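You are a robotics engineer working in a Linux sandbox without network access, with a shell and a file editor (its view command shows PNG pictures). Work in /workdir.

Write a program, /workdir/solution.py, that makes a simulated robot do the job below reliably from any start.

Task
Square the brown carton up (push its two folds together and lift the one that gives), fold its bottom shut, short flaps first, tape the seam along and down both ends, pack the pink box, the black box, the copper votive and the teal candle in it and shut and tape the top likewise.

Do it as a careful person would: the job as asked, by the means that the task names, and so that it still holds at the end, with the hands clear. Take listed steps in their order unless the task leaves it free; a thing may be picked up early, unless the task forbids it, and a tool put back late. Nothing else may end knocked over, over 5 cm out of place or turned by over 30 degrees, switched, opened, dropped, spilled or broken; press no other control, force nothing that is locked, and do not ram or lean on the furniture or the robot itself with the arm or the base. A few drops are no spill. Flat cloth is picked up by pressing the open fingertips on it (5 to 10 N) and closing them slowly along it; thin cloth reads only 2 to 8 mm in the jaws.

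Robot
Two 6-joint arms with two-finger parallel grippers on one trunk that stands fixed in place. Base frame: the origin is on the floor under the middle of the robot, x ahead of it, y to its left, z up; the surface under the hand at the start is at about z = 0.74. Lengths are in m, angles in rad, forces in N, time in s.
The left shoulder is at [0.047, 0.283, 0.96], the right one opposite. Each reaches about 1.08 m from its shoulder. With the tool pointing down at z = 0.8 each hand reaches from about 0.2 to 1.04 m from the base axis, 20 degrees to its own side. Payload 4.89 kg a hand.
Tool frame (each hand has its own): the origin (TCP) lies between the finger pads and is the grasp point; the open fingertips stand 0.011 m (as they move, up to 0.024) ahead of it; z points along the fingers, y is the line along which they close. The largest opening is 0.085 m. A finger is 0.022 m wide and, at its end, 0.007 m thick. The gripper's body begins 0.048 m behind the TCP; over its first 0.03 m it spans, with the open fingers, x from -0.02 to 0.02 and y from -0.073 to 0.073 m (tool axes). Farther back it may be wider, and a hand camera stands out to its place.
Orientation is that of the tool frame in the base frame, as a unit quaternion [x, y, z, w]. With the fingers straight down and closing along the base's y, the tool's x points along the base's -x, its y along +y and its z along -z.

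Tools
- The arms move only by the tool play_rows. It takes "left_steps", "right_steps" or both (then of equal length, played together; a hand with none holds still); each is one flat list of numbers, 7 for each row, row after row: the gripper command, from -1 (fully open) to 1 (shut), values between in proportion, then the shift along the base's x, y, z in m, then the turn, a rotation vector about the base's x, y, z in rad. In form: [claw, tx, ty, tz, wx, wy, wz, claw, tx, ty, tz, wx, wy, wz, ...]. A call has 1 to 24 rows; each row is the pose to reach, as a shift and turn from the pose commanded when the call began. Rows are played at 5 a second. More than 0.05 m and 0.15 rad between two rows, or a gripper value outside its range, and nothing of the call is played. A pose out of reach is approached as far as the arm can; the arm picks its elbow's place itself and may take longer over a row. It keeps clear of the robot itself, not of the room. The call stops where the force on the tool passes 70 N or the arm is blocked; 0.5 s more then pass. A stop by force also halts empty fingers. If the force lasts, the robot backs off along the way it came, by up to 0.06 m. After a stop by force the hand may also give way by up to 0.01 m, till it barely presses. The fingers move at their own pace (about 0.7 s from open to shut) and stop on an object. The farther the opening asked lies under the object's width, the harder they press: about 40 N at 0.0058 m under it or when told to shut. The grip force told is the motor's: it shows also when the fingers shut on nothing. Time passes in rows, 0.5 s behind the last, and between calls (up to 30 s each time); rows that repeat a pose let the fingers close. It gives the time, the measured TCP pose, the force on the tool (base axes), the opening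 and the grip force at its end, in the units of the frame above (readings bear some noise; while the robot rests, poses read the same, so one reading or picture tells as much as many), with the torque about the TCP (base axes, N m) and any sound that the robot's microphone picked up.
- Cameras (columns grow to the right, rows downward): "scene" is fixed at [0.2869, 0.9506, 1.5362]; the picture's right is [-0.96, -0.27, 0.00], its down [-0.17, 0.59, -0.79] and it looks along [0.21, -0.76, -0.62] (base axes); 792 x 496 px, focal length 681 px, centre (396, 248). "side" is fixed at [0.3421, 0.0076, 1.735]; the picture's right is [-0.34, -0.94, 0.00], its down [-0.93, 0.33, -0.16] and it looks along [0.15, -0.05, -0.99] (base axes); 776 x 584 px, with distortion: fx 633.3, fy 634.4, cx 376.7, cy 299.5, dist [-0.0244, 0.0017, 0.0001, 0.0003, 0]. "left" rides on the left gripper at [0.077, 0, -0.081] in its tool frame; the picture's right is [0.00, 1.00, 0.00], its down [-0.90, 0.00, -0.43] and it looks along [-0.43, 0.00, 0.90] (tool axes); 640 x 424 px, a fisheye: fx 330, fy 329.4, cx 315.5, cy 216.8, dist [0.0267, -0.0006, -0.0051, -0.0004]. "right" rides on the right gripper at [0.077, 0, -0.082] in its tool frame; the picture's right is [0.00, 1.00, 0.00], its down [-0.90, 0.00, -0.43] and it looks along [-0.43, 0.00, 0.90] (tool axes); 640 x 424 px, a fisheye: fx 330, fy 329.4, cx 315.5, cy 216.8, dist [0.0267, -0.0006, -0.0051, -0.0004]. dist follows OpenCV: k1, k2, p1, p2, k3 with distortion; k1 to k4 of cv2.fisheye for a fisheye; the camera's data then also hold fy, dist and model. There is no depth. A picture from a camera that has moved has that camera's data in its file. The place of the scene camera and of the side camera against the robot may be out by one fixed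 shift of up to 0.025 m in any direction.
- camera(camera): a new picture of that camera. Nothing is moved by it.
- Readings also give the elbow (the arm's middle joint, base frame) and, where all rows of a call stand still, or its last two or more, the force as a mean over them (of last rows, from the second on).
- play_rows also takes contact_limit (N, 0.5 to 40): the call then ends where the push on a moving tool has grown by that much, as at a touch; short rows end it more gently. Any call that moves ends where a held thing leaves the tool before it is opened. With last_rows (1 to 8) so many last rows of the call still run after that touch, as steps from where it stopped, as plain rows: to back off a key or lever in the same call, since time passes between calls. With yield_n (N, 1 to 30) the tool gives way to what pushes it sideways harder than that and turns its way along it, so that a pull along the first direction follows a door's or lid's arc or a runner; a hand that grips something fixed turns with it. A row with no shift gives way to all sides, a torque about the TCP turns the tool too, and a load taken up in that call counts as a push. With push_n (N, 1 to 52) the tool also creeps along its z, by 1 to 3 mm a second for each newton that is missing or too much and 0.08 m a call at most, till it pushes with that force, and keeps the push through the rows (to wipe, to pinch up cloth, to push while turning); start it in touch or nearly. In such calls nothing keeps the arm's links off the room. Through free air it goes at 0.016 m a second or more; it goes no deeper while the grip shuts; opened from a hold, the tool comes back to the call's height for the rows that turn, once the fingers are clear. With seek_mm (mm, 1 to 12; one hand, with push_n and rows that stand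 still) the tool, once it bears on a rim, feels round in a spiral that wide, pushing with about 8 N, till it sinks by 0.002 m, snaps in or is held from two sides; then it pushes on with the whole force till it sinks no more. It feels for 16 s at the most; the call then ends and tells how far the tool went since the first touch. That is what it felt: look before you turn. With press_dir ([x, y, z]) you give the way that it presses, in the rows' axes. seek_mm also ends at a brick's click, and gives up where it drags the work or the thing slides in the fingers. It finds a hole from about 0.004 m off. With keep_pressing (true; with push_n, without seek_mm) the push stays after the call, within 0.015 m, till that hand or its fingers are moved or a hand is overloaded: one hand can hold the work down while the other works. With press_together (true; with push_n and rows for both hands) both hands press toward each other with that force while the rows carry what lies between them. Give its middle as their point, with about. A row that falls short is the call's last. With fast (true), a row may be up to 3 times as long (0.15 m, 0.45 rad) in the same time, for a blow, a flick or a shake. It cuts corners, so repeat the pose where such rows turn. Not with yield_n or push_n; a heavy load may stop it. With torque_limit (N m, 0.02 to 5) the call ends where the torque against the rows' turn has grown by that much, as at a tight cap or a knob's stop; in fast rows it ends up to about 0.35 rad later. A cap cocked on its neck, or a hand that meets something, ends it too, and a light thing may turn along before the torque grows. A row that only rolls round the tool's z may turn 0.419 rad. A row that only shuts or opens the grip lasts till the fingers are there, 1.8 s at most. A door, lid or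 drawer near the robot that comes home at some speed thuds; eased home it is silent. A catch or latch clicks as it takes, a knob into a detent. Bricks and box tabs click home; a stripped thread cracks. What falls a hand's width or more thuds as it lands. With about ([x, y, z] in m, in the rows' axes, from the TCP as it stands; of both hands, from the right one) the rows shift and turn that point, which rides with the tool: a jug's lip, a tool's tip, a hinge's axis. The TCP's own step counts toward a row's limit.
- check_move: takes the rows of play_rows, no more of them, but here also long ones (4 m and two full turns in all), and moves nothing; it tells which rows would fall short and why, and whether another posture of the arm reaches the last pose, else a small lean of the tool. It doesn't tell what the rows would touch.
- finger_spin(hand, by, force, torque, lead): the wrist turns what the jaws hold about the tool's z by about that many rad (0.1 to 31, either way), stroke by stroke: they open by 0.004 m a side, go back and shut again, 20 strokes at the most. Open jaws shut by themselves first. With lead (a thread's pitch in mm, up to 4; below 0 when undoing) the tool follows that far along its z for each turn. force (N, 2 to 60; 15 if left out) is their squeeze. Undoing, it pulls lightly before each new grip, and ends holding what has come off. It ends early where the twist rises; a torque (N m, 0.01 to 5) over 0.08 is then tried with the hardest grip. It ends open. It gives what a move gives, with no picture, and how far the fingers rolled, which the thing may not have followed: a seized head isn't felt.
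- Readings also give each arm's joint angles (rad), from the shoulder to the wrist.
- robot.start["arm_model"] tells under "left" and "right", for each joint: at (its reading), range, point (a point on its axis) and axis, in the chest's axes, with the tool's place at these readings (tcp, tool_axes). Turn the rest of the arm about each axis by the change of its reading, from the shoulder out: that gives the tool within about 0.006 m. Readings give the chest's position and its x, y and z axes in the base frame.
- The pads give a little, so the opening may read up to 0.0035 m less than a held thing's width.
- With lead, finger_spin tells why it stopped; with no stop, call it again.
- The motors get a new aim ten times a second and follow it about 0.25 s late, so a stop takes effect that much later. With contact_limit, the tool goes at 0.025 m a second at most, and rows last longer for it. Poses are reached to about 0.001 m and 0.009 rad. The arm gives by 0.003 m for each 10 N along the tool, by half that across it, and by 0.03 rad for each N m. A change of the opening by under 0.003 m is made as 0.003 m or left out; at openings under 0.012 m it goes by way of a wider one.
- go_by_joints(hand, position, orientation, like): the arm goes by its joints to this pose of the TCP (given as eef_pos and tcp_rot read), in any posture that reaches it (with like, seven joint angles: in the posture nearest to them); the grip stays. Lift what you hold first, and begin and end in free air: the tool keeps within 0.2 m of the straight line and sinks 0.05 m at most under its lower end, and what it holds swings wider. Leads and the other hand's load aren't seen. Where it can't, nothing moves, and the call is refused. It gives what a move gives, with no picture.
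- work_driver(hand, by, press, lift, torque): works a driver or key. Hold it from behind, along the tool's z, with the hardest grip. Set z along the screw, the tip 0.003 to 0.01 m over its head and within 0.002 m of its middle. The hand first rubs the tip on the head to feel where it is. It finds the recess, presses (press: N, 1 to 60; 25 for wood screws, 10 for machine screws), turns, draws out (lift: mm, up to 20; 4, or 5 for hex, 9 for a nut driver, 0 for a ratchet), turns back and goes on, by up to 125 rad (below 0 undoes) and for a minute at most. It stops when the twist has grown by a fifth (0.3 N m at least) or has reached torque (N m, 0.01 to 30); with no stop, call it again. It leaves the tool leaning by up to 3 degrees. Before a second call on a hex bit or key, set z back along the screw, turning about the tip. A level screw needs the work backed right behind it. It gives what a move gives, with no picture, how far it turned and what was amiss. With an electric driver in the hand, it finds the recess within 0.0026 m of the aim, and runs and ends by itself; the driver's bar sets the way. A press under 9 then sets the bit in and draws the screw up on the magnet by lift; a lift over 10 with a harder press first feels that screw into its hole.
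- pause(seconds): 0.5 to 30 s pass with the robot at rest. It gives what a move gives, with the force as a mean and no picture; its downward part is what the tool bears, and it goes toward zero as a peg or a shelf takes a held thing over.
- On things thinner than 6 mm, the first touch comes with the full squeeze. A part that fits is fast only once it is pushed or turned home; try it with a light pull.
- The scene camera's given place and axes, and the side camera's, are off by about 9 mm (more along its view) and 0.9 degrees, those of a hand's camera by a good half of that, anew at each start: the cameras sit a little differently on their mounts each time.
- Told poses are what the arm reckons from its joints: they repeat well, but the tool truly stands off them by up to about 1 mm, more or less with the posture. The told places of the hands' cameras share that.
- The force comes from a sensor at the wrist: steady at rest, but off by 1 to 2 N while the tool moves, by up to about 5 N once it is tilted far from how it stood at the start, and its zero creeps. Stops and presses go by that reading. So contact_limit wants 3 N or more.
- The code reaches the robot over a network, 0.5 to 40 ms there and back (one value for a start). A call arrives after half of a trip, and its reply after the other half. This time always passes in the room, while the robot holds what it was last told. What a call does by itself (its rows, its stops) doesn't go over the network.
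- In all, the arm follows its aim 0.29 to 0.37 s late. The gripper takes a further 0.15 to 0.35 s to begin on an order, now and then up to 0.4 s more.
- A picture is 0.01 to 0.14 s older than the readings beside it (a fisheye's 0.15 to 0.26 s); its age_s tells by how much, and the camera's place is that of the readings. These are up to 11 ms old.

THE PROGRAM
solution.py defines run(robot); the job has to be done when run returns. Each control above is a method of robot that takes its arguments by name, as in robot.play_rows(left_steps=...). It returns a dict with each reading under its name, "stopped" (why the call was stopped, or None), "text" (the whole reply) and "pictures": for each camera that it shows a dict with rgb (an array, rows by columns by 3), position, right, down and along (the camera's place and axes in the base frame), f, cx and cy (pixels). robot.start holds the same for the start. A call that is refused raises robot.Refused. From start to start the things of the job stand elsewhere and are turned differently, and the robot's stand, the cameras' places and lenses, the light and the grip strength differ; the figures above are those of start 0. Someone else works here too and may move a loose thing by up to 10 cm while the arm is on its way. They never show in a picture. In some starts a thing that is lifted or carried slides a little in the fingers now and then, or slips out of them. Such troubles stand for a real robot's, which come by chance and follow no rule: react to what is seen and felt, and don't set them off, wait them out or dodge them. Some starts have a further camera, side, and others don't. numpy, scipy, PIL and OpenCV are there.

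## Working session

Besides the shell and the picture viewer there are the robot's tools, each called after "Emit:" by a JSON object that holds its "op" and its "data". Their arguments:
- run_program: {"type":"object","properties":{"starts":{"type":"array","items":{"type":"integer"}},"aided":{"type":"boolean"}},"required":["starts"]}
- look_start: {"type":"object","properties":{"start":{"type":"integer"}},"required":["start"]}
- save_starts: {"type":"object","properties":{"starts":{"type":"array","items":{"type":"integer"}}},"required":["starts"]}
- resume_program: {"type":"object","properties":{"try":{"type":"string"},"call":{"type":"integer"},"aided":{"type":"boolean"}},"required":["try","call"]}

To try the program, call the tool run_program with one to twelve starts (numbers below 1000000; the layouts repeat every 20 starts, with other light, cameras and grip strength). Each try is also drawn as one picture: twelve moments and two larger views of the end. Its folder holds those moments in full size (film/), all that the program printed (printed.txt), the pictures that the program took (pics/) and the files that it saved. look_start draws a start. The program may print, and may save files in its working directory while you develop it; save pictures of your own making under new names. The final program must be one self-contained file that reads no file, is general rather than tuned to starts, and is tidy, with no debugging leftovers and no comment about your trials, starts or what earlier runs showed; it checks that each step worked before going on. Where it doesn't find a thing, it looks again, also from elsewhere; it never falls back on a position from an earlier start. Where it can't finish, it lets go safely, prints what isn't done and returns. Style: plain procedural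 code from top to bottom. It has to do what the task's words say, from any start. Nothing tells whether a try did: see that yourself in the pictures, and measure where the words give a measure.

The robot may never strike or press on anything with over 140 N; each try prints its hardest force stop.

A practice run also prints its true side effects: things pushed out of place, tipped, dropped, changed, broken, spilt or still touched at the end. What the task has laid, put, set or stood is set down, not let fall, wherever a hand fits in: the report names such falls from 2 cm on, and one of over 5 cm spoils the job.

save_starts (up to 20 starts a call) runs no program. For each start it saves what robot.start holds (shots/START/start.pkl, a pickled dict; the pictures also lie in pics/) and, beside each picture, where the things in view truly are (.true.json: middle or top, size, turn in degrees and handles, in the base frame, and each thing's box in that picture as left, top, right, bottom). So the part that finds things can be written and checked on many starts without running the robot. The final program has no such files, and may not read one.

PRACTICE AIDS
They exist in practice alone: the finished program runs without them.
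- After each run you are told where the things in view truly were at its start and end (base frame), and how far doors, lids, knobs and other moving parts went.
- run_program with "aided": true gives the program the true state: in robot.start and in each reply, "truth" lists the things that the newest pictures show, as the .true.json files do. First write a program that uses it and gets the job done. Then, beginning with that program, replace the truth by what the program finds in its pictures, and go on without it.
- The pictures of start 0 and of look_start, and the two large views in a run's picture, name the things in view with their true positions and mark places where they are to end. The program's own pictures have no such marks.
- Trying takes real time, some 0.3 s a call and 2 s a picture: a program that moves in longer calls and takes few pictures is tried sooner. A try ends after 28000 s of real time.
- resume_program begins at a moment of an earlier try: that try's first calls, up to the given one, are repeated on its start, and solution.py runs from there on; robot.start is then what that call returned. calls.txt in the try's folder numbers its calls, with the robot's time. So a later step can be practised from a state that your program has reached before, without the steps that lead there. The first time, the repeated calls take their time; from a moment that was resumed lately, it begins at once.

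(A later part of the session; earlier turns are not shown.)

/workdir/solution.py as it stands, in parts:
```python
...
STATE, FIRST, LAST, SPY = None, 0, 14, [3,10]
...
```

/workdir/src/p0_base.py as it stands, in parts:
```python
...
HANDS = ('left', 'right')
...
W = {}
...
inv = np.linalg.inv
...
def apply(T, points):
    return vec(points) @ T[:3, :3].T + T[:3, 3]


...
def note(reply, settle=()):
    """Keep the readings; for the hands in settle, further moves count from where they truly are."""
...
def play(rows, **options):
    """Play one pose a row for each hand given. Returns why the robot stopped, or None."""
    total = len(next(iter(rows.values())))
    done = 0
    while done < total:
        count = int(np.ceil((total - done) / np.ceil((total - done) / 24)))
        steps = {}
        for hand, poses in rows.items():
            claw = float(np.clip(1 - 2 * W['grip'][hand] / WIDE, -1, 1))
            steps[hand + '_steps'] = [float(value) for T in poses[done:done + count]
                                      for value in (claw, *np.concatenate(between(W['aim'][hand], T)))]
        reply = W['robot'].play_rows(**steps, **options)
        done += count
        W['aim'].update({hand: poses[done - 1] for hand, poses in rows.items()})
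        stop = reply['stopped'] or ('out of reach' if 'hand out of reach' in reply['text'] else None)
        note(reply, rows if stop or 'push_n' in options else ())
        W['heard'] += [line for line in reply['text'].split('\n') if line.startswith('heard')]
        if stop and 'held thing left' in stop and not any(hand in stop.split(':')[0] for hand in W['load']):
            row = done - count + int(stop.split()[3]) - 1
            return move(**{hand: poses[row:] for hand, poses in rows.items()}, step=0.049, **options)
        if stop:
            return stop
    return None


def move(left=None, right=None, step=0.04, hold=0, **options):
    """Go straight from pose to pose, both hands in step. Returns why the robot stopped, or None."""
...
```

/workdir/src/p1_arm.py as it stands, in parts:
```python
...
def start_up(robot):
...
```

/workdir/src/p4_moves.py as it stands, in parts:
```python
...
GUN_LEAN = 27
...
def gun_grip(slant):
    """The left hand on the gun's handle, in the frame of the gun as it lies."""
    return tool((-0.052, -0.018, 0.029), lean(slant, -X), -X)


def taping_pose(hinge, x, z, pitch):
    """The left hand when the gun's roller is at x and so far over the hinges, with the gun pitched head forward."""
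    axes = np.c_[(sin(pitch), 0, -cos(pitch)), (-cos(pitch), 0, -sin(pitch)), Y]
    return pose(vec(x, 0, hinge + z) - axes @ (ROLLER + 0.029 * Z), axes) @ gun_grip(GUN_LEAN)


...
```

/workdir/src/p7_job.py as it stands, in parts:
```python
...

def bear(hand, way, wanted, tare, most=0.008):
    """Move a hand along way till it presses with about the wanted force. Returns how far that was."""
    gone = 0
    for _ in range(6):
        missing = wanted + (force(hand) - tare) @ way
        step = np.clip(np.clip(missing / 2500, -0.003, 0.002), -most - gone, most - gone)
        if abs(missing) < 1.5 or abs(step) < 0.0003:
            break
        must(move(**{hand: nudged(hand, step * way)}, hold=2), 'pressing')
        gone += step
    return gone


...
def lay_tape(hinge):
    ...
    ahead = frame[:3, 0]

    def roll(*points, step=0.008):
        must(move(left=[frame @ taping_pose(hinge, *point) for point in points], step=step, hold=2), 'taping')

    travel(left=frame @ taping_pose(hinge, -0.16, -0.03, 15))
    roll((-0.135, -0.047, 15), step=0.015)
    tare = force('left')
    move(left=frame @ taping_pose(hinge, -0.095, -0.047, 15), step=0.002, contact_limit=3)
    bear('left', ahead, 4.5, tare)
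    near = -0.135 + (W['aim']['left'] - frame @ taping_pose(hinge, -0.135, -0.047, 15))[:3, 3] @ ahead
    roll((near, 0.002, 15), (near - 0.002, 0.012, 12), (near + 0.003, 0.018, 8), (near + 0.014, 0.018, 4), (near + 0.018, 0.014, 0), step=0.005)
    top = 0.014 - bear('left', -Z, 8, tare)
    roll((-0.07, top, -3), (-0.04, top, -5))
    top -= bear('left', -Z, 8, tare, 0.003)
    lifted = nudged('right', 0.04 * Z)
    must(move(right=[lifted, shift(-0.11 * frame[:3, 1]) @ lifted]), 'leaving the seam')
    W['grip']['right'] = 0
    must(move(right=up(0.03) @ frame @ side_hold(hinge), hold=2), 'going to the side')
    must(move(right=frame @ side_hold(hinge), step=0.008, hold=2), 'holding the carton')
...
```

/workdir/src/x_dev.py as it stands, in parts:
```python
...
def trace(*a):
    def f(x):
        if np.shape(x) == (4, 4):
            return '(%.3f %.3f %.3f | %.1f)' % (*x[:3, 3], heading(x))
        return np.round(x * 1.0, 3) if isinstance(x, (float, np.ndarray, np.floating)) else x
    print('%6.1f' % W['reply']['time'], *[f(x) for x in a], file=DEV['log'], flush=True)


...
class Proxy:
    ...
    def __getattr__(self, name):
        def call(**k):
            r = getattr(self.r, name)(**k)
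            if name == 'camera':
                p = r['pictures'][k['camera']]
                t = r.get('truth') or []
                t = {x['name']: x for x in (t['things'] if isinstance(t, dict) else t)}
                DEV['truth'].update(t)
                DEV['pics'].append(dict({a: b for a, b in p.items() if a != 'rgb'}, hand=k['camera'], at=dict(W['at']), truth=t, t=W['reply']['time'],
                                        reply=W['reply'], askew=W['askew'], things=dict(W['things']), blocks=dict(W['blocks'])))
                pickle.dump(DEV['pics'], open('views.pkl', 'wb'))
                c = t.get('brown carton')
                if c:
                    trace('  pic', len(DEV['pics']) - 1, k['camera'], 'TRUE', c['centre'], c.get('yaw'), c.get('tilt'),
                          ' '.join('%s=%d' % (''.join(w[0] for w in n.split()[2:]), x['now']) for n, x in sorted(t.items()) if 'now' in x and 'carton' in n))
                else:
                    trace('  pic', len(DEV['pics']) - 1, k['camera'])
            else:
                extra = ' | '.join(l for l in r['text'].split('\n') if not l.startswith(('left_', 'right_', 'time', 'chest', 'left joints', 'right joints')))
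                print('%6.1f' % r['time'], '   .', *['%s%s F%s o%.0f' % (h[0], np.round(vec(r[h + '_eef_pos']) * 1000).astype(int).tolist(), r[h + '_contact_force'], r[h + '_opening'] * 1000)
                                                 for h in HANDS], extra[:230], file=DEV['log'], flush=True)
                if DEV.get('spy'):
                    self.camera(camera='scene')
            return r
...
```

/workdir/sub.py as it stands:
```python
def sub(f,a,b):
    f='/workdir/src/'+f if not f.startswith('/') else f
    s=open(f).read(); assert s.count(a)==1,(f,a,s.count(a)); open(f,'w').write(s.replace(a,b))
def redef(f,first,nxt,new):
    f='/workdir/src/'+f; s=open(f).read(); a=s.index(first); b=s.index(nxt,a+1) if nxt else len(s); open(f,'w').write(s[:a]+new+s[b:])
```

```bash
cd /workdir; ./lg 026_start0 3 6
```

```text
 125.8 ===== 3 fold
 131.9 l[646,130,1047] F0,0,-1 o0 r[376,47,1050] F2,0,1 o0 >> [0.497,0.139,0.871] -164.0 90 lw=89
 133.0 l[646,130,998] F0,-1,-1 o0 r[377,48,1001] F2,-1,1 o0
 137.2 l[587,112,945] F-2,0,4 o0 r[437,67,948] F4,0,6 o0 >> [0.495,0.139,0.871] -164.0 90 lbf=82 lw=90 rbf=81
 138.7 r[416,60,997] F2,0,0 o0 >> [0.496,0.139,0.871] -163.0 90 lbf=83 lw=89 rbf=40
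 141.0 r[476,27,990] F1,0,0 o85
 144.3 l[588,112,943] F0,0,-1 o0 r[525,42,930] F-2,0,6 o86 >> [0.497,0.139,0.871] -163.0 90 lbf=91 lw=89 rbf=91
 145.6 l[625,124,1013] F0,-1,-1 o0 
 149.1 l[437,171,1044] F2,1,0 o0 r[525,42,930] F1,0,5 o86
 150.6 l[440,162,999] F1,1,1 o0 
 154.8 l[461,97,948] F2,-1,15 o0 r[525,42,930] F0,2,5 o86 >> [0.498,0.133,0.871] -161.0 90 btf=1 fbf=90 lbf=91 lw=87 rbf=91
 156.7 l[460,97,948] F1,1,15 o0 r[524,41,1038] F0,0,0 o85 >> [0.498,0.134,0.871] -161.0 90 fbf=90 ftf=1 lbf=89 lw=87 rbf=89
 158.0 l[460,97,948] F1,0,19 o0  >> [0.498,0.134,0.871] -161.0 90 fbf=90 ftf=1 lbf=90 lw=87 rbf=90
 159.3 l[460,97,948] F0,-1,22 o0 
 163.8 r[601,16,1048] F-1,1,-1 o60
 165.1 l[461,97,948] F1,1,22 o0 r[601,17,988] F-1,1,-1 o60
 170.1 l[461,98,948] F3,2,21 o0 r[583,79,946] F0,2,11 o58 >> [0.498,0.135,0.871] -159.0 90 bbf=90 fbf=90 lbf=90 lw=87 rbf=90
 172.0 l[445,146,1020] F2,1,0 o0 r[583,80,945] F-2,2,10 o60 >> [0.497,0.136,0.871] -159.0 90 bbf=90 fbf=90 ftf=1 lbf=89 lw=87 rbf=89
 174.6 l[455,170,1129] F0,0,0 o0 
174.6 pic 35 left
 177.2 l[563,229,1103] F0,0,0 o0 
177.2 pic 37 left
 177.2 bottom shut [ 0.524 0.055 20.075 3. 90. 90. 90. 90. ] 0.442 0.739
 177.2 ===== 4 gun
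 177.2 gun slant 30
 181.9 l[472,342,870] F0,0,2 o60 
181.9 pic 38 left
 181.9 gun [ 0.55 0.375 10.249] 0.85 0.874
 183.3 l[480,344,808] F0,1,2 o60 
 185.8 l[503,349,769] F-1,0,2 o60 
 188.3 l[502,348,769] F-1,0,3 o22 
 190.8 l[502,349,919] F-1,0,-2 o22 
 190.8 ===== 5 tape
 195.6 l[212,111,1369] F2,2,-3 o22 
 199.4 l[297,-27,1071] F2,2,-3 o22 
 201.1 l[321,-19,1053] F2,2,-3 o22 
 203.8 l[336,-14,1054] F1,1,-3 o22 r[583,80,948] F-1,0,4 o60 @ 11 (left hand): TOUCH
 205.1 l[336,-14,1053] F-1,0,-3 o22 
 208.8 l[347,-10,1118] F2,1,-4 o22 
 212.4 l[400,10,1130] F2,2,0 o22 r[583,81,947] F0,1,2 o60
 213.7 l[399,10,1129] F2,2,2 o22 
 215.0 l[399,10,1128] F1,2,6 o22 
 218.1 l[471,37,1131] F1,0,6 o22 
 219.6 r[620,-24,985] F-1,2,-1 o59
 222.0 r[528,-26,976] F4,-1,-1 o0
 223.9 l[470,37,1131] F-1,1,7 o22 r[528,-26,946] F3,-1,0 o0
 225.2 
 226.4 l[471,36,1131] F0,2,4 o22 
 229.1 l[528,57,1131] F1,1,5 o22 
 232.6 l[613,88,1129] F1,1,6 o22 
 233.9 l[613,88,1130] F1,1,4 o22 
 238.3 l[728,130,1084] F3,2,0 o22 
 239.6 l[728,130,1083] F3,2,3 o22 
 243.1 l[750,138,1059] F5,2,-4 o22 r[528,-26,948] F0,-1,5 o0
 244.4 
 245.7 
 246.9 l[748,137,1059] F6,3,-4 o22 
 249.0 l[748,138,1021] F6,3,-4 o22 
 249.0 near,top,far -0.117 0.011 0.111
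 250.9 l[727,130,1036] F6,4,-3 o22 
 252.4 l[715,125,1045] F6,3,-3 o22 r[527,-26,947] F0,-1,2 o0
 253.8 l[702,121,1053] F4,3,-3 o22 
 255.3 l[689,116,1058] F5,3,-2 o22 r[527,-26,946] F0,-1,1 o0
 258.0 l[739,133,1150] F2,1,-4 o22 r[527,-26,948] F0,-2,5 o0
 259.5 r[528,-52,1035] F1,-1,-1 o0
 259.5 ===== 6 return
 263.1 l[612,220,1128] F1,1,-2 o22 
 266.3 l[502,348,918] F0,0,-2 o22 
 269.2 l[503,348,790] F-2,0,0 o22 
 271.2 l[502,348,769] F-1,0,1 o22 @ 1 (left hand): TOUCH
 273.0 l[502,348,769] F-1,0,1 o61 
 274.5 l[482,345,864] F-1,0,1 o61 
 277.9 l[460,165,1129] F0,0,0 o61 r[461,-54,1135] F0,0,0 o0
277.9 pic 39 left [0.481,0.129,0.871] -158.0 90 bbf=52 btf=1 fbf=51 ftf=1 lbf=87 lw=89 rbf=87
277.9 pic 40 right
 277.9 bottom shut [ 0.511 0.052 23.532 2.042 90. 90. 90.001 89.997] 0.546 0.601
```

View /workdir/runs/026_start17/film.png

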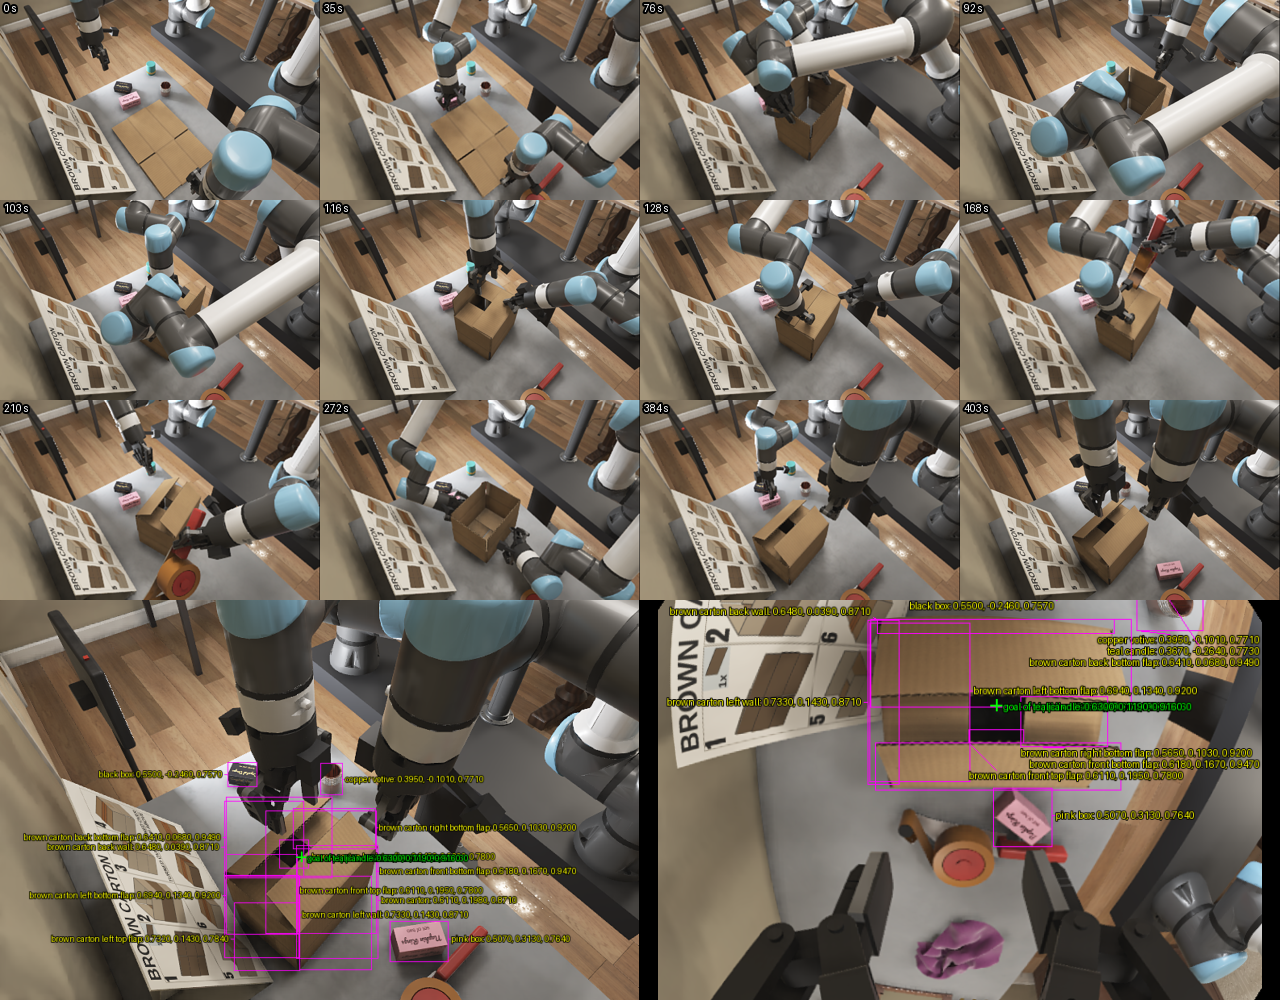

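```bash
cd /workdir; ls runs/026_start17/film; cat gun.py; for r in 015 016 017 018; do echo "=== $r"; sed -n '/^def run/,$p' runs/${r}_start0/solution.py | cut -c1-220; done; cut -c1-200 runs/016_start0/printed.txt | head -40
```

```text
00_0s.png
01_35s.png
02_76s.png
03_92s.png
04_103s.png
05_116s.png
06_128s.png
07_168s.png
08_210s.png
09_272s.png
10_384s.png
11_403s.png
ROLLER=A(.1415,-.0505,0)
def grip_on_gun(beta,side,x=-.05): return tool([x,-.018,0],[np.sin(rad(beta)),0,-np.cos(rad(beta))],x=side*X)
def gun_at(C,p,psi):
    c,s=np.cos(rad(psi)),np.sin(rad(psi)); R=np.c_[[s,0,-c],[-c,0,-s],[0,1,0]]
    return C@pose(A(p)-R@ROLLER,R)
def gun_truth(g,cam='scene'):
    t=snap(cam).get('red tape gun')
    if t is None: print('   no gun'); return
    G=inv(S['at']['left']@inv(g)); c=G@A(*t['centre'],1); h=G@A(*t['handles'][0],1); d=(c-h)[:3]
    print('   gun off',(c[:3]*1000).round(),'twist %.1f lean %.1f'%(np.degrees(np.arctan2(d[2],d[0])),np.degrees(np.arctan2(d[1],d[0]))-10.8),'tq',S['r']['left_ft_torque'],S['r']['left_opening'])
=== 015
def run(robot):
    begin(robot)
    C=pose([.516,.086,.74],rot(Z,33)); H=.182
    G0=pose([.549,.374,.769],rot(Z,10)); g=grip_on_gun(25,-1,-.052)
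    up=lambda d: shift(0,0,d)
    go(up(.2)@G0@g,lg=.06); go(G0@g@shift(0,0,-.06)); snap('left'); go(G0@g,step=.02,hold=1); rep('at'); 
    go(lg=0,hold=3); rep('shut'); print(S['r']['left_opening'],S['r']['left_finger_force']); M['holding']=1
    go(up(.05)@G0@g,step=.02,hold=3); rep('lift'); print(S['r']['left_ft_torque']); t=snap('scene'); print(t['red tape gun'])
    go(up(.3)@G0@g); 
    go(gun_at(C,[-.15,0,.2],10)@g,hold=3); rep('ready'); print(S['r']['left_ft_torque']); t=snap('scene','right','left','side'); print(t['red tape gun'],list(t))
    print(gun_at(C,[-.15,0,.2],10)[:3,3])
    mark('ready')
=== 016
def run(robot):
    begin(robot)
    C=pose([.518,.087,.74],rot(Z,33)); H=.182
    g=grip_on_gun(25,-1,-.052)
    T=shift(0,0,.03)@S['cmd']['left']
    gun_truth(g)
    for a in (20,45,0,-20,0):
        go(T@pose([0,0,0],rot(Y,a)),hold=2); print(a); gun_truth(g); robot.pause(seconds=3); gun_truth(g)
    go(gun_at(C,[-.15,0,.135],15)@g,hold=2); rep('pre'); gun_truth(g); mark('pre')
    for x in (-.125,-.121,-.117,-.113):
        go(gun_at(C,[x,0,.135],15)@g,hold=2); rep('x%.3f'%x); gun_truth(g)
    mark('touch')
    for z in (.145,.16,.175):
        go(gun_at(C,[x,0,z],15)@g,step=.005,hold=2); rep('z%.3f'%z); gun_truth(g)
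    snap('side'); print(list(S['T']))
=== 017
def run(robot):
    begin(robot)
    C=pose([.519,.087,.74],rot(Z,33)); H=.182
    g=grip_on_gun(25,-1,-.054)
    R=S['cmd']['right']
    go(right=shift(0,0,.025)@R,hold=2); go(right=shift(0,0,-.003)@R,hold=2); rep('R'); snap('scene')
    go(gun_at(C,[-.15,0,.135],15)@g,hold=2); rep('pre'); gun_truth(g); mark('pre')
    for x in (-.121,-.114):
        go(gun_at(C,[x,0,.135],15)@g,step=.005,hold=2); rep('x%.3f'%x)
    mark('touch')
    for z in (.16,.184):
        go(gun_at(C,[x,0,z],15)@g,step=.005,hold=2); rep('z%.3f'%z)
    gun_truth(g); mark('edge')
    for p in ((-.113,.192),(-.106,.195),(-.095,.194),(-.07,.194),(-.045,.194)):
        go(gun_at(C,[p[0],0,p[1]],15)@g,step=.005,hold=2); rep(str(p))
    gun_truth(g); snap('side','right'); print(list(S['T'])); mark('top')
=== 018
def run(robot):
    begin(robot)
    C=pose([.519,.087,.74],rot(Z,33)); H=.182
    g=grip_on_gun(25,-1,-.054)
    for p in ((-.116,.194,12),(-.111,.2,8),(-.1,.2,4),(-.097,.197,0),(-.094,.195,0),(-.07,.195,-3),(-.04,.195,-5)):
        go(gun_at(C,[p[0],0,p[1]],p[2])@g,step=.005,hold=2); rep(str(p))
    gun_truth(g); mark('top')
    R=S['cmd']['right']
    go(right=shift(0,0,.04)@R,hold=2); rep('Rup'); snap('scene')
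    def Rh(h): return C@tip([-.02,-.06,H+h],lean(40,-Y),x=-X)
    go(right=[C@shift(0,-.12,.04)@inv(C)@S['cmd']['right'],Rh(.03)],rg=0); go(right=Rh(.005),step=.01,hold=2); rep('Rh'); mark('hop')
    for p in ((0,.195,-10),(.05,.195,-15),(.1,.195,-20)):
        go(gun_at(C,[p[0],0,p[1]],p[2])@g,step=.008,hold=2); rep(str(p))
    gun_truth(g); snap('side','right'); mark('end')
   truth [0.474, 0.155, 0.871] -146.0 90 bbf=82 bw=92 fbf=90 ftf=1 lbf=89 ltf=0 lw=87 rbf=89 rw=87
   gun off [ 3. -1. -0.] twist -1.6 lean -0.9 tq [0.18, 0.22, -0.12] 0.0221
20
   truth [0.474, 0.155, 0.871] -146.0 90 bbf=82 bw=92 fbf=90 ftf=1 lbf=89 ltf=0 lw=87 rbf=89 rw=87
   gun off [ 3. -1. -0.] twist -1.9 lean -1.0 tq [0.28, 0.11, -0.23] 0.0221
   truth [0.474, 0.155, 0.871] -146.0 90 bbf=82 bw=92 fbf=90 ftf=1 lbf=89 ltf=0 lw=87 rbf=89 rw=87
   gun off [ 3. -1. -0.] twist -1.9 lean -1.0 tq [0.28, 0.11, -0.23] 0.0221
  short left [-0.002 -0.002 -0.002] [0.11 0.04 0.03] left hand out of reach, approached as far as the arm can: row 4 (row 4: joint 6 at its end (1 is at the shoulder); short by 0.002 m and 0.122 rad)
45
   truth [0.474, 0.155, 0.871] -146.0 90 bbf=82 bw=92 fbf=90 ftf=1 lbf=89 ltf=0 lw=87 rbf=89 rw=87
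   gun off [ 3. -1. -0.] twist -2.1 lean -0.3 tq [0.53, 0.07, -0.21] 0.0221
   truth [0.474, 0.155, 0.871] -146.0 90 bbf=82 bw=92 fbf=90 ftf=1 lbf=89 ltf=0 lw=87 rbf=89 rw=87
   gun off [ 3. -1. -0.] twist -2.1 lean -0.3 tq [0.53, 0.07, -0.21] 0.0221
  short left [-0.003 -0.002 -0.001] [0.11 0.04 0.02] 
0
   truth [0.474, 0.155, 0.871] -146.0 90 bbf=82 bw=92 fbf=90 ftf=1 lbf=89 ltf=0 lw=87 rbf=89 rw=87
   gun off [ 3. -1. -0.] twist -1.7 lean -0.6 tq [0.01, 0.16, -0.08] 0.0221
   truth [0.474, 0.155, 0.871] -146.0 90 bbf=82 bw=92 fbf=90 ftf=1 lbf=89 ltf=0 lw=87 rbf=89 rw=87
   gun off [ 2. -1. -0.] twist -1.6 lean -0.7 tq [0.01, 0.16, -0.08] 0.0221
  short left [-0.002 -0.003 -0.001] [-0.09 -0.08 -0.03] left hand out of reach, approached as far as the arm can: row 2 (row 2: the arm would meet the other arm; short by 0.0 m and 0.122 rad)
-20
   truth [0.474, 0.155, 0.871] -146.0 90 bbf=82 bw=92 fbf=90 ftf=1 lbf=89 ltf=0 lw=87 rbf=89 rw=87
   gun off [ 3. -1. -0.] twist -1.3 lean -0.6 tq [-0.06, 0.12, -0.03] 0.0221
   truth [0.474, 0.155, 0.871] -146.0 90 bbf=82 bw=92 fbf=90 ftf=1 lbf=89 ltf=0 lw=87 rbf=89 rw=87
   gun off [ 3. -1. -0.] twist -1.3 lean -0.6 tq [-0.06, 0.12, -0.03] 0.0221
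  short left [-0.002 -0.002 -0.001] [-0.08 -0.08 -0.03] 
0
   truth [0.474, 0.155, 0.871] -146.0 90 bbf=82 bw=92 fbf=90 ftf=1 lbf=89 ltf=0 lw=87 rbf=89 rw=87
   gun off [ 3. -0. -0.] twist -2.0 lean -0.4 tq [0.14, 0.15, -0.14] 0.0221
   truth [0.474, 0.155, 0.871] -146.0 90 bbf=82 bw=92 fbf=90 ftf=1 lbf=89 ltf=0 lw=87 rbf=89 rw=87
   gun off [ 3. -0. -0.] twist -2.0 lean -0.4 tq [0.14, 0.15, -0.14] 0.0221
  short left [-0.002 -0.002 -0.001] [-0.08 -0.08 -0.04] 
pre 174s l[322, -41, 1053] F[2.1, 2.1, -2.6] r[575, 116, 946] F[-1.9, 0.9, 7.8] 
   truth [0.474, 0.155, 0.871] -146.0 90 bbf=82 bw=92 fbf=90 ftf=1 lbf=89 ltf=0 lw=87 rbf=89 rw=87
   gun off [ 2. -1. -0.] twist -1.9 lean -0.8 tq [0.19, 0.23, -0.13] 0.0221
== pre t=173.6
  short left [-0.002 -0.002 -0.001] [-0.08 -0.08 -0.04] 
x-0.125 175s l[343, -28, 1053] F[1.4, 1.6, -2.4] r[575, 116, 946] F[-2.0, 0.7, 7.8] 
   truth [0.474, 0.155, 0.871] -146.0 90 bbf=82 bw=92 fbf=90 ftf=1 lbf=89 ltf=0 lw=87 rbf=89 rw=87
   gun off [ 2. -1.  0.] twist -1.5 lean -0.6 tq [0.14, 0.3, -0.12] 0.0221
```

```bash
cd /workdir; sed -n '41,70p' runs/016_start0/printed.txt | grep -v truth | cut -c1-170; for r in 017 018 019; do echo "=== $r"; grep -v truth runs/${r}_start0/printed.txt | cut -c1-190; done; sed -n '/^def run/,$p' runs/019_start0/solution.py | cut -c1-220
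```

```text
  short left [-0.003 -0.003 -0.001] [-0.09 -0.07 -0.04] 
x-0.121 176s l[345, -26, 1052] F[-0.4, 0.1, -2.2] r[575, 116, 946] F[-0.8, 1.3, 7.4] 
   gun off [ 3. -1. -1.] twist -1.9 lean -0.7 tq [-0.12, 0.64, -0.15] 0.0221
  short left [-0.004 -0.003 -0.001] [-0.1  -0.06 -0.03] 
x-0.117 178s l[348, -24, 1052] F[-1.9, -1.0, -2.4] r[576, 116, 946] F[-0.3, 1.7, 7.2] 
   gun off [ 3.  0. -1.] twist -2.2 lean 0.5 tq [-0.27, 0.82, -0.15] 0.0221
  short left [-0.005 -0.003 -0.001] [-0.1  -0.06 -0.04] 
x-0.113 179s l[350, -22, 1053] F[-3.0, -1.1, -2.4] r[576, 117, 946] F[1.2, 2.6, 6.7] 
   gun off [ 2. -0. -1.] twist -1.9 lean 0.5 tq [-0.44, 0.98, -0.21] 0.0224
== touch t=178.9
  short left [-0.003 -0.003 -0.001] [-0.1  -0.05 -0.04] 
z0.145 180s l[352, -22, 1062] F[-2.8, -0.8, -3.7] r[576, 117, 946] F[1.7, 2.8, 7.0] 
   gun off [ 3.  0. -0.] twist -2.0 lean 0.4 tq [-0.4, 1.04, -0.16] 0.0224
  short left [-0.003 -0.003 -0.002] [-0.1  -0.06 -0.03] 
z0.160 182s l[352, -22, 1077] F[-2.9, -0.6, -3.4] r[576, 117, 946] F[1.8, 3.0, 6.6] 
   gun off [ 2.  0. -0.] twist -2.0 lean 0.6 tq [-0.34, 1.03, -0.13] 0.0224
  short left [-0.003 -0.003 -0.002] [-0.1  -0.05 -0.04] 
z0.175 184s l[352, -22, 1092] F[-2.4, -0.5, -3.2] r[576, 117, 946] F[2.1, 2.8, 6.6] 
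   gun off [ 2.  0. -0.] twist -1.8 lean 1.0 tq [-0.3, 1.06, -0.18] 0.0224
['brown carton', 'pink box', 'inside', 'black box', 'copper votive', 'teal candle', 'left bottom flap', 'back bottom flap', 'front bottom flap', 'red tape gun', 'left wal
=== 017
R 148s l[333, -32, 1124] F[2.1, 1.9, -2.4] r[575, 116, 944] F[-2.8, 0.8, 11.9] 
pre 149s l[323, -40, 1055] F[2.0, 2.1, -2.8] r[575, 116, 944] F[-3.0, 0.6, 11.4] 
   gun off [ 1. -1. -0.] twist -2.2 lean -0.8 tq [0.09, 0.21, -0.11] 0.0221
== pre t=149.4
x-0.121 152s l[347, -25, 1054] F[0.1, 0.8, -2.6] r[575, 116, 944] F[-2.3, 0.8, 11.6] 
x-0.114 153s l[352, -21, 1054] F[-1.9, -0.7, -2.4] r[576, 116, 944] F[-0.9, 1.7, 11.3] 
== touch t=153.2
z0.160 155s l[352, -21, 1079] F[-2.0, 0.0, -3.3] r[576, 117, 944] F[0.0, 2.5, 11.3] heard: rip
z0.184 157s l[352, -21, 1104] F[-1.4, -0.2, -3.1] r[576, 117, 944] F[-0.2, 2.5, 11.3] heard: rip
   gun off [ 1. -1. -0.] twist -2.2 lean 0.1 tq [-0.24, 0.75, -0.13] 0.0221
== edge t=157.4
(-0.113, 0.192) 159s l[354, -21, 1111] F[-0.9, 0.2, -2.4] r[576, 116, 944] F[-0.9, 1.7, 11.2] 
(-0.106, 0.195) 160s l[358, -17, 1115] F[-4.2, -2.7, -0.7] r[576, 117, 944] F[0.9, 3.3, 10.6] heard: rip
(-0.095, 0.194) 162s l[367, -12, 1117] F[-5.9, -4.1, 4.3] r[576, 117, 944] F[1.8, 3.9, 9.4] 
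(-0.07, 0.194) 164s l[386, 1, 1122] F[-9.7, -8.2, 18.4] r[576, 117, 944] F[2.2, 5.0, 8.1] 
(-0.045, 0.194) 166s l[406, 15, 1124] F[-10.9, -7.5, 24.3] r[576, 117, 944] F[2.6, 4.8, 8.2] 
   gun off [-7. 11. -1.] twist -1.5 lean 13.9 tq [-1.56, 1.63, -0.31] 0.0289
['brown carton', 'pink box', 'inside', 'black box', 'copper votive', 'teal candle', 'left bottom flap', 'back bottom flap', 'red tape gun', 'front bottom flap', 'left wall', 'back wall', 'ri
== top t=166.2
=== 018
(-0.116, 0.194, 12) 159s l[360, -17, 1118] F[1.6, 1.8, -3.2] r[575, 116, 944] F[-2.6, 1.2, 11.1] 
(-0.111, 0.2, 8) 161s l[375, -7, 1128] F[1.6, 2.4, -2.9] r[575, 116, 944] F[-2.4, 0.7, 11.4] 
(-0.1, 0.2, 4) 163s l[395, 7, 1132] F[1.8, 1.7, -3.8] r[575, 116, 944] F[-2.4, 1.1, 11.4] 
(-0.097, 0.197, 0) 165s l[409, 16, 1133] F[0.8, 1.6, 2.4] r[575, 116, 944] F[-2.3, 1.6, 10.6] heard: rip
(-0.094, 0.195, 0) 167s l[411, 18, 1132] F[0.6, 0.9, 8.4] r[575, 116, 944] F[-2.0, 1.5, 10.3] 
(-0.07, 0.195, -3) 169s l[440, 37, 1134] F[1.1, 1.0, 6.0] r[575, 116, 944] F[-2.2, 1.7, 10.2] heard: rip
(-0.04, 0.195, -5) 172s l[471, 56, 1134] F[1.5, 0.6, 5.3] r[575, 116, 944] F[-2.0, 1.3, 9.9] heard: rip
   gun off [ 1. -0.  0.] twist -0.8 lean 0.4 tq [0.04, 0.05, -0.08] 0.0221
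== top t=171.7
  stopped: stopped in row 3 (right hand): the held thing left the tool; the commanded 
Rup 173s l[471, 56, 1134] F[1.8, 1.6, -2.1] r[576, 116, 978] F[-0.3, 1.6, -1.8] 
Rh 178s l[471, 56, 1134] F[1.5, 1.9, -3.3] r[544, 13, 946] F[0.2, 0.3, -0.6] 
== hop t=177.5
(0, 0.195, -10) 180s l[519, 88, 1135] F[2.0, 1.5, -2.0] r[543, 13, 946] F[0.4, 0.2, -0.5] 
(0.05, 0.195, -15) 183s l[575, 124, 1134] F[1.8, 2.0, -3.4] r[544, 13, 946] F[0.1, 0.3, -0.6] heard: snap, rip
(0.1, 0.195, -20) 186s l[632, 161, 1132] F[2.2, 1.4, -0.3] r[544, 13, 946] F[0.0, 0.3, -0.7] heard: rip
   gun off [1. 0. 0.] twist -0.7 lean 0.4 tq [0.26, 0.04, -0.09] 0.0221
== end t=185.9
=== 019
Rh 179s l[471, 56, 1134] F[1.8, 2.0, -3.0] r[544, 13, 945] F[-2.2, 0.0, 10.1] 
(-0.04, 0.1925, -5) 180s l[470, 56, 1134] F[1.4, 1.1, 3.8] r[544, 13, 945] F[-1.7, -0.1, 10.1] 
(0.02, 0.1925, -5) 183s l[520, 89, 1134] F[1.5, 0.8, 5.7] r[544, 13, 945] F[-1.9, -0.1, 9.9] heard: rip, rip
(0.06, 0.1925, -20) 186s l[598, 139, 1131] F[1.0, 1.4, 3.9] r[544, 13, 945] F[-1.7, -0.3, 9.7] heard: rip, rip
(0.09, 0.1925, -50) 191s l[700, 206, 1085] F[2.4, 2.2, -0.7] r[544, 13, 945] F[-1.9, -0.6, 10.1] heard: rip
(0.105, 0.1925, -50) 192s l[714, 214, 1084] F[2.5, 2.5, -1.0] r[544, 13, 945] F[-1.8, -0.3, 9.7] 
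(0.116, 0.192, -50) 194s l[722, 220, 1083] F[2.2, 1.6, -3.5] r[544, 13, 945] F[-1.8, -0.4, 10.1] 
(0.121, 0.184, -50) 195s l[726, 223, 1076] F[1.9, 1.5, -3.5] r[544, 13, 945] F[-2.1, -0.9, 10.6] 
(0.118, 0.176, -50) 197s l[725, 222, 1068] F[3.7, 2.4, -3.1] r[544, 13, 945] F[-2.0, -0.6, 10.1] 
(0.115, 0.17, -50) 198s l[722, 220, 1062] F[5.4, 3.5, -3.5] r[544, 13, 945] F[-1.9, -0.8, 10.3] 
(0.115, 0.15, -50) 200s l[722, 221, 1043] F[4.9, 4.0, -3.5] r[544, 13, 945] F[-2.0, -0.6, 10.4] heard: rip
(0.115, 0.13, -50) 201s l[722, 220, 1023] F[5.9, 3.5, -3.2] r[544, 13, 945] F[-1.9, -0.2, 10.2] 
   gun off [ 0. -1.  1.] twist 0.0 lean -0.7 tq [0.52, -0.59, -0.22] 0.0221
== leg t=201.4
-45 203s l[710, 213, 1032] F[4.0, 3.2, -3.9] r[544, 13, 945] F[-1.8, -0.5, 10.2] 
-40 205s l[699, 205, 1043] F[5.8, 3.9, -2.6] r[544, 13, 945] F[-2.6, -0.6, 10.5] heard: snap
-35 206s l[688, 198, 1050] F[5.1, 2.6, -4.3] r[544, 13, 945] F[-2.4, -0.5, 10.4] 
-30 208s l[677, 191, 1059] F[6.8, 4.2, -0.2] r[544, 13, 945] F[-2.4, -0.4, 10.3] 
-25 209s l[666, 184, 1066] F[10.3, 6.2, 4.4] r[544, 13, 945] F[-2.3, -1.0, 10.1] 
0.01 211s l[673, 188, 1073] F[1.9, 1.6, -3.6] r[544, 13, 945] F[-2.1, -0.8, 10.1] 
0.02 212s l[681, 193, 1083] F[2.3, 1.6, -3.5] r[544, 13, 945] F[-2.3, -0.5, 10.3] 
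0.03 214s l[689, 198, 1092] F[1.7, 1.1, -3.5] r[544, 13, 945] F[-2.1, -0.7, 10.1] 
0.04 215s l[698, 204, 1102] F[1.9, 1.9, -3.4] r[544, 13, 945] F[-2.1, -0.4, 10.2] 
0.06 217s l[715, 215, 1122] F[2.3, 1.2, -3.7] r[544, 13, 945] F[-1.9, -0.6, 10.0] 
== away t=219.3
  REACH right hand out of reach, approached as far as the arm can: row 7 (row 7: joint 3 at its end (1 is at the shoulder); short by 0.036 m and 0.105 rad)
def run(robot):
    begin(robot)
    C=pose([.519,.087,.74],rot(Z,33)); H=.182
    g=grip_on_gun(25,-1,-.054)
    def Rh(h): return C@tip([-.02,-.06,H+h],lean(40,-Y),x=-X)
    go(right=Rh(.0),step=.01,hold=2); rep('Rh')
    for p in ((-.04,.1925,-5),(.02,.1925,-5),(.06,.1925,-20),(.09,.1925,-50),(.105,.1925,-50),(.116,.192,-50),(.121,.184,-50),(.118,.176,-50),(.115,.17,-50),(.115,.15,-50),(.115,.13,-50)):
        go(gun_at(C,[p[0],0,p[1]],p[2])@g,step=.008,hold=2); rep(str(p))
    gun_truth(g); mark('leg')
    for a in (-45,-40,-35,-30,-25):
        go(gun_at(C,[.115+(a>-40)*(a+40)*.0005,0,.13],a)@g,step=.008,hold=2); rep(str(a))
    for d in (.01,.02,.03,.04,.06):
        go(gun_at(C,[.122+d,0,.13+d],a)@g,step=.008,hold=2); rep(str(d))
    go(gun_at(C,[.1,.2,.3],0)@g,Rh(.1)); mark('away'); snap('scene','side')
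    w=lambda *p: (C@A(*p,1))[:3]
    go(right=look(w(-.24,-.1,.32),w(-.1,0,.15),w(-1,0,0)-w(0,0,0))); snap('right')
    go(right=look(w(.2,-.1,.35),w(.1,0,.15),w(-1,0,0)-w(0,0,0))); snap('right')
```

```bash
cd /workdir; python3 -c "
import cv2,glob,numpy as np
a=cv2.imread('runs/026_start17/film/07_168s.png'); print(a.shape)
fs=sorted(glob.glob('runs/017_start0/pics/*scene.png')); print(fs[-4:])
b=cv2.imread(fs[-2])
cv2.imwrite('v/a.png',np.hstack([cv2.resize(a[50:400,250:700],None,fx=1.4,fy=1.4),cv2.resize(b[50:400,250:700],None,fx=1.4,fy=1.4)]))"; ./lg 026_start17 5
```

```text
(400, 640, 3)
['runs/017_start0/pics/142_scene.png', 'runs/017_start0/pics/144_scene.png', 'runs/017_start0/pics/150_scene.png', 'runs/017_start0/pics/157_scene.png']
 145.5 ===== 5 tape
 150.0 l[212,119,1358] F0,1,-3 o22 r[582,101,945] F0,-1,12 o61
 154.1 l[298,-11,1070] F0,1,-4 o22 
 155.5 l[321,-1,1053] F-1,1,-4 o22 
 158.1 l[337,4,1053] F-1,0,-4 o22 r[582,102,948] F0,-1,6 o61 @ 11 (left hand): TOUCH
 159.4 l[337,4,1054] F-3,0,-4 o22 
 160.6 
 164.2 l[349,9,1119] F-1,1,-4 o22 
 167.9 l[401,29,1131] F-1,0,3 o22 r[582,102,947] F2,1,4 o60
 170.9 l[471,56,1133] F-1,0,3 o22 
 172.4 r[621,-1,985] F0,1,0 o60
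 174.8 r[528,-4,976] F2,2,0 o0
 176.7 r[528,-4,946] F1,2,1 o0
 177.9 
 180.6 l[527,78,1133] F-1,0,4 o22 
 184.0 l[612,111,1131] F-1,0,4 o22 
 188.5 l[726,155,1086] F-1,1,-2 o22 
 189.7 l[726,154,1085] F0,1,2 o22 
 190.9 
 194.4 l[748,164,1060] F2,2,-4 o22 r[528,-4,948] F-1,1,6 o0
 196.4 l[748,164,1021] F2,2,-4 o22 
 196.4 near,top,far -0.117 0.011 0.113
 198.3 l[728,156,1037] F2,2,-5 o22 
 199.7 l[716,152,1046] F4,3,-3 o22 
 201.2 l[704,147,1054] F3,3,-2 o22 r[528,-4,947] F-1,0,4 o0
 202.6 l[690,142,1060] F3,3,-2 o22 
 205.3 l[740,160,1151] F0,1,-5 o22 r[528,-5,948] F0,0,7 o0
 206.7 r[529,-31,1035] F0,1,0 o0
```

View /workdir/v/a.png

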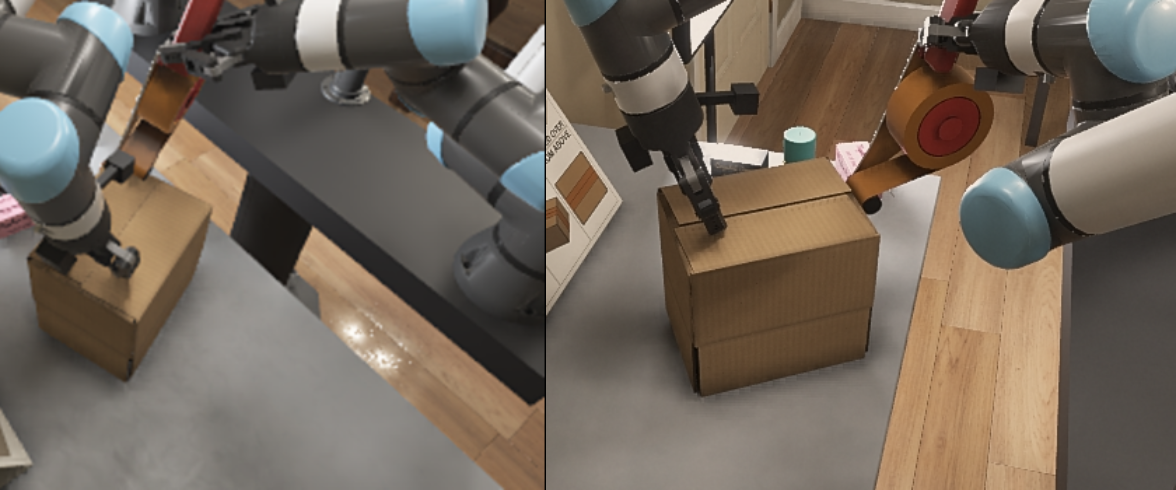

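```bash
cd /workdir; grep -c heard runs/026_start*/log.txt; python3 - <<'E'
from sub import *
sub('x_dev.py','''                c = t.get('brown carton')
''','''                c = t.get('brown carton')
                g = t.get('red tape gun')
                if g and 'left' in W['load'] and len(W['load']) == 1:
                    G = inv(W['at']['left'] @ inv(gun_grip(GUN_LEAN)))
                    m = apply(G, g['centre']) - 0.029 * Z
                    d = m + 0.029 * Z - apply(G, g['handles'][0])
                    trace('gun off', (m * 1000).round(), 'twist %.1f lean %.1f' % (np.degrees(np.arctan2(d[2], d[0])), np.degrees(np.arctan2(d[1], d[0])) - 10.8), W['reply']['left_ft_torque'])
''')
sub('p7_job.py','''    move(left=frame @ taping_pose(hinge, -0.095, -0.047, 15), step=0.002, contact_limit=3)
    bear('left', ahead, 4.5, tare)
    near = -0.135 + (W['aim']['left'] - frame @ taping_pose(hinge, -0.135, -0.047, 15))[:3, 3] @ ahead
''','''    roll((-0.118, -0.047, 15), step=0.005)
    near = -0.118 + bear('left', ahead, 6, tare, 0.016, 800)
''')
sub('p7_job.py','''def bear(hand, way, wanted, tare, most=0.008):''','''def bear(hand, way, wanted, tare, most=0.008, stiffness=2500):''')
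sub('p7_job.py','''np.clip(missing / 2500, -0.003, 0.002)''','''np.clip(missing / stiffness, -0.003, 5 / stiffness)''')
sub('p7_job.py','''abs(missing) < 1.5''','''abs(missing) < 1''')
sub('p0_base.py','''note(reply, rows if stop or 'push_n' in options else ())''','''note(reply, HANDS if reply['stopped'] and 'held thing' not in stop else rows if stop else ())''')
E
SPY=4,5 ./mk 6 026_start17 4; grep -v truth runs/020_start0/printed.txt | cut -c1-160 | head -20
```

```text
runs/026_start0/log.txt:0
runs/026_start17/log.txt:1
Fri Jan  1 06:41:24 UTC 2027
resume 026_start17 call ['75', '132.8', 's', 'play_rows']
   gun off [ 5.  0. -9.] twist -13.3 lean 0.3 tq [-0.09, 0.3, 0.12] 0.0221
down 228s l[499, 346, 772] F[0.2, 0.1, -0.1] r[544, 12, 1040] F[0.6, 0.4, -0.6] 
   gun off [ 2. -0. -0.] twist -0.8 lean -0.3 tq [-0.14, -0.21, 0.12] 0.0221
== gun back t=232.3
squeeze 242s l[457, 170, 876] F[-1.6, 5.3, 3.0] r[571, -5, 874] F[4.0, -5.0, -0.9] 
lift 244s l[457, 169, 936] F[-1.0, 5.4, 1.5] r[571, -5, 934] F[3.1, -4.4, -2.0] 
turned 248s l[494, 194, 914] F[0.3, 6.6, -2.1] r[609, 19, 913] F[-0.3, -3.7, -2.5] 
down 249s l[494, 194, 855] F[0.3, 7.4, -0.4] r[609, 19, 854] F[0.0, -4.1, -1.5] 
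== A t=252.6
squeeze 259s l[477, 183, 854] F[-3.3, 6.6, 2.3] r[593, 9, 853] F[5.6, -5.3, -0.4] 
lift 261s l[476, 183, 913] F[-3.1, 5.6, 0.5] r[592, 9, 913] F[5.6, -4.8, -1.1] 
turned 264s l[463, 174, 873] F[-0.1, 5.4, -1.0] r[578, -1, 872] F[0.7, -2.7, -4.0] 
down 266s l[463, 174, 814] F[-1.0, 5.3, -0.2] r[578, 0, 813] F[0.8, -2.4, -4.4] 
== B t=269.4
```

Emit:
{"op": "resume_program", "data": {"try": "026_start17", "call": 75, "aided": true}}

```text
start 17: the program crashed; ended at 133 s after 0 calls; force stops 0; side effects: carton back bottom is still touched; carton front bottom is still touched; picture: runs/027_start17/film.png
truly, at the start (base frame, m): brown carton middle [0.572, 0.183, 0.742], turned -89.0 degrees; pink box middle [0.569, -0.149, 0.763], turned -9.0 degrees; brown carton inside top [0.527, 0.182, 0.823], turned -89.0 degrees; black box middle [0.55, -0.246, 0.757], turned -49.0 degrees; copper votive middle [0.395, -0.101, 0.771], turned 59.0 degrees; teal candle middle [0.367, -0.264, 0.773], turned 177.0 degrees; red tape gun middle [0.547, 0.402, 0.769], turned 5.0 degrees; video lamp switch middle [0.75, -0.502, 1.033], slid to 0.008 (shut 0.0, open 0.008); brown carton left top flap middle [0.659, 0.21, 0.748], turned to 0.0 degrees (shut 90.0, open 0.0); brown carton left wall middle [0.571, 0.209, 0.748], turned to 2.0 degrees (shut 90.0, open 0.0); brown carton right top flap middle [0.663, 0.0, 0.745], turned to -0.0 degrees (shut 90.0, open 0.0); brown carton right wall middle [0.576, -0.002, 0.745], turned to 2.0 degrees (shut 90.0, open 0.0); carton leaflet middle [0.851, -0.006, 0.873], turned -92.0 degrees; brown carton front top flap middle [0.663, 0.185, 0.742], turned to 0.0 degrees (shut 90.0, open 0.0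); brown carton back top flap middle [0.667, 0.026, 0.751], turned to 0.0 degrees (shut 90.0, open 0.0); brown carton back wall middle [0.575, 0.024, 0.751], turned to 178.0 degrees (shut 90.0, open 0.0)
truly, at the end (base frame, m): brown carton middle [0.495, 0.157, 0.871], turned -159.0 degrees; pink box middle [0.569, -0.149, 0.763], turned -9.0 degrees; brown carton inside top [0.524, 0.081, 0.916], turned -159.0 degrees; black box middle [0.55, -0.246, 0.757], turned -49.0 degrees; copper votive middle [0.395, -0.101, 0.771], turned 59.0 degrees; teal candle middle [0.367, -0.264, 0.773], turned 177.0 degrees; brown carton left bottom flap middle [0.582, 0.105, 0.918], turned to 89.7 degrees (shut 90.0, open 0.0); brown carton front bottom flap middle [0.509, 0.119, 0.922], turned to 90.0 degrees (shut 90.0, open 0.0); brown carton back bottom flap middle [0.533, 0.04, 0.922], turned to 90.0 degrees (shut 90.0, open 0.0); brown carton left wall middle [0.621, 0.118, 0.871], turned to 87.6 degrees (shut 90.0, open 0.0); brown carton back wall middle [0.548, 0.002, 0.871], turned to 92.4 degrees (shut 90.0, open 0.0); brown carton right bottom flap middle [0.46, 0.054, 0.918], turned to 89.7 degrees (shut 90.0, open 0.0); brown carton left top flap middle [0.621, 0.118, 0.784], turned to 0.0 degrees (shut 90.0, open 0.0); brown carton right wall middle [0.422, 0.041, 0.871], turned to 87.6 degrees (shut 90.0, open 0.0); brown carton front top flap middle [0.495, 0.155, 0.78], turned to 3.3 degrees (shut 90.0, open 0.0); brown carton back top flap middle [0.548, 0.002, 0.78], turned to 0.2 degrees (shut 90.0, open 0.0)
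truly, parts that move: video lamp switch slides from 0 (shut) to 8 (open) mm: 8 at the start, 8 to 8 on the way, 8 at the end; brown carton left top flap turns from 90 (shut) to 0 (open) degrees: 0 at the start, 0 to 0 on the way, 0 at the end; brown carton left wall turns from 90 (shut) to 0 (open) degrees: 2 at the start, 2 to 135 on the way, 87.6 at the end; brown carton right top flap turns from 90 (shut) to 0 (open) degrees: -0 at the start, -0 to -0 on the way, -0 at the end; brown carton right wall turns from 90 (shut) to 0 (open) degrees: 2 at the start, 2 to 135 on the way, 87.6 at the end; brown carton front top flap turns from 90 (shut) to 0 (open) degrees: 0 at the start, 0 to 3.3 on the way, 3.3 at the end; brown carton back top flap turns from 90 (shut) to 0 (open) degrees: 0 at the start, 0 to 1.1 on the way, 0.2 at the end; brown carton back wall turns from 90 (shut) to 0 (open) degrees: 178 at the start, 45 to 178 on the way, 92.4 at the end
Traceback (most recent call last):
  File "solution.py", line 1693, in run
    start_up(Proxy(robot))
    ~~~~~~~~^^^^^^^^^^^^^^
  File "solution.py", line 372, in start_up
    W['mount'][hand] = inv(W['at'][hand]) @ camera_pose(robot.start['pictures'][hand])
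                                                        ~~~~~~~~~~~~~~~~~~~~~~~^^^^^^
KeyError: 'left'
```

```bash
cd /workdir; python3 - <<'E'
from sub import *
sub('x_dev.py','''    start_up(Proxy(robot))
    if STATE:
''','''    if not STATE:
        start_up(Proxy(robot))
    else:
        W['robot'] = Proxy(robot)
''')
E
SPY=4,5 ./mk 6 026_start17 4; grep heard runs/026_start17/log.txt | cut -c1-200
```

```text
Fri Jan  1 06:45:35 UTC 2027
resume 026_start17 call ['75', '132.8', 's', 'play_rows']
 402.5    . l[595, 258, 1155] F[-0.1, -0.1, 0.0] o0 r[660, 152, 1128] F[-0.4, 0.9, -0.1] o56 right hand out of reach, approached as far as the arm can: row 8 (row 8: joint 3 at its end (1 is at the sh
```

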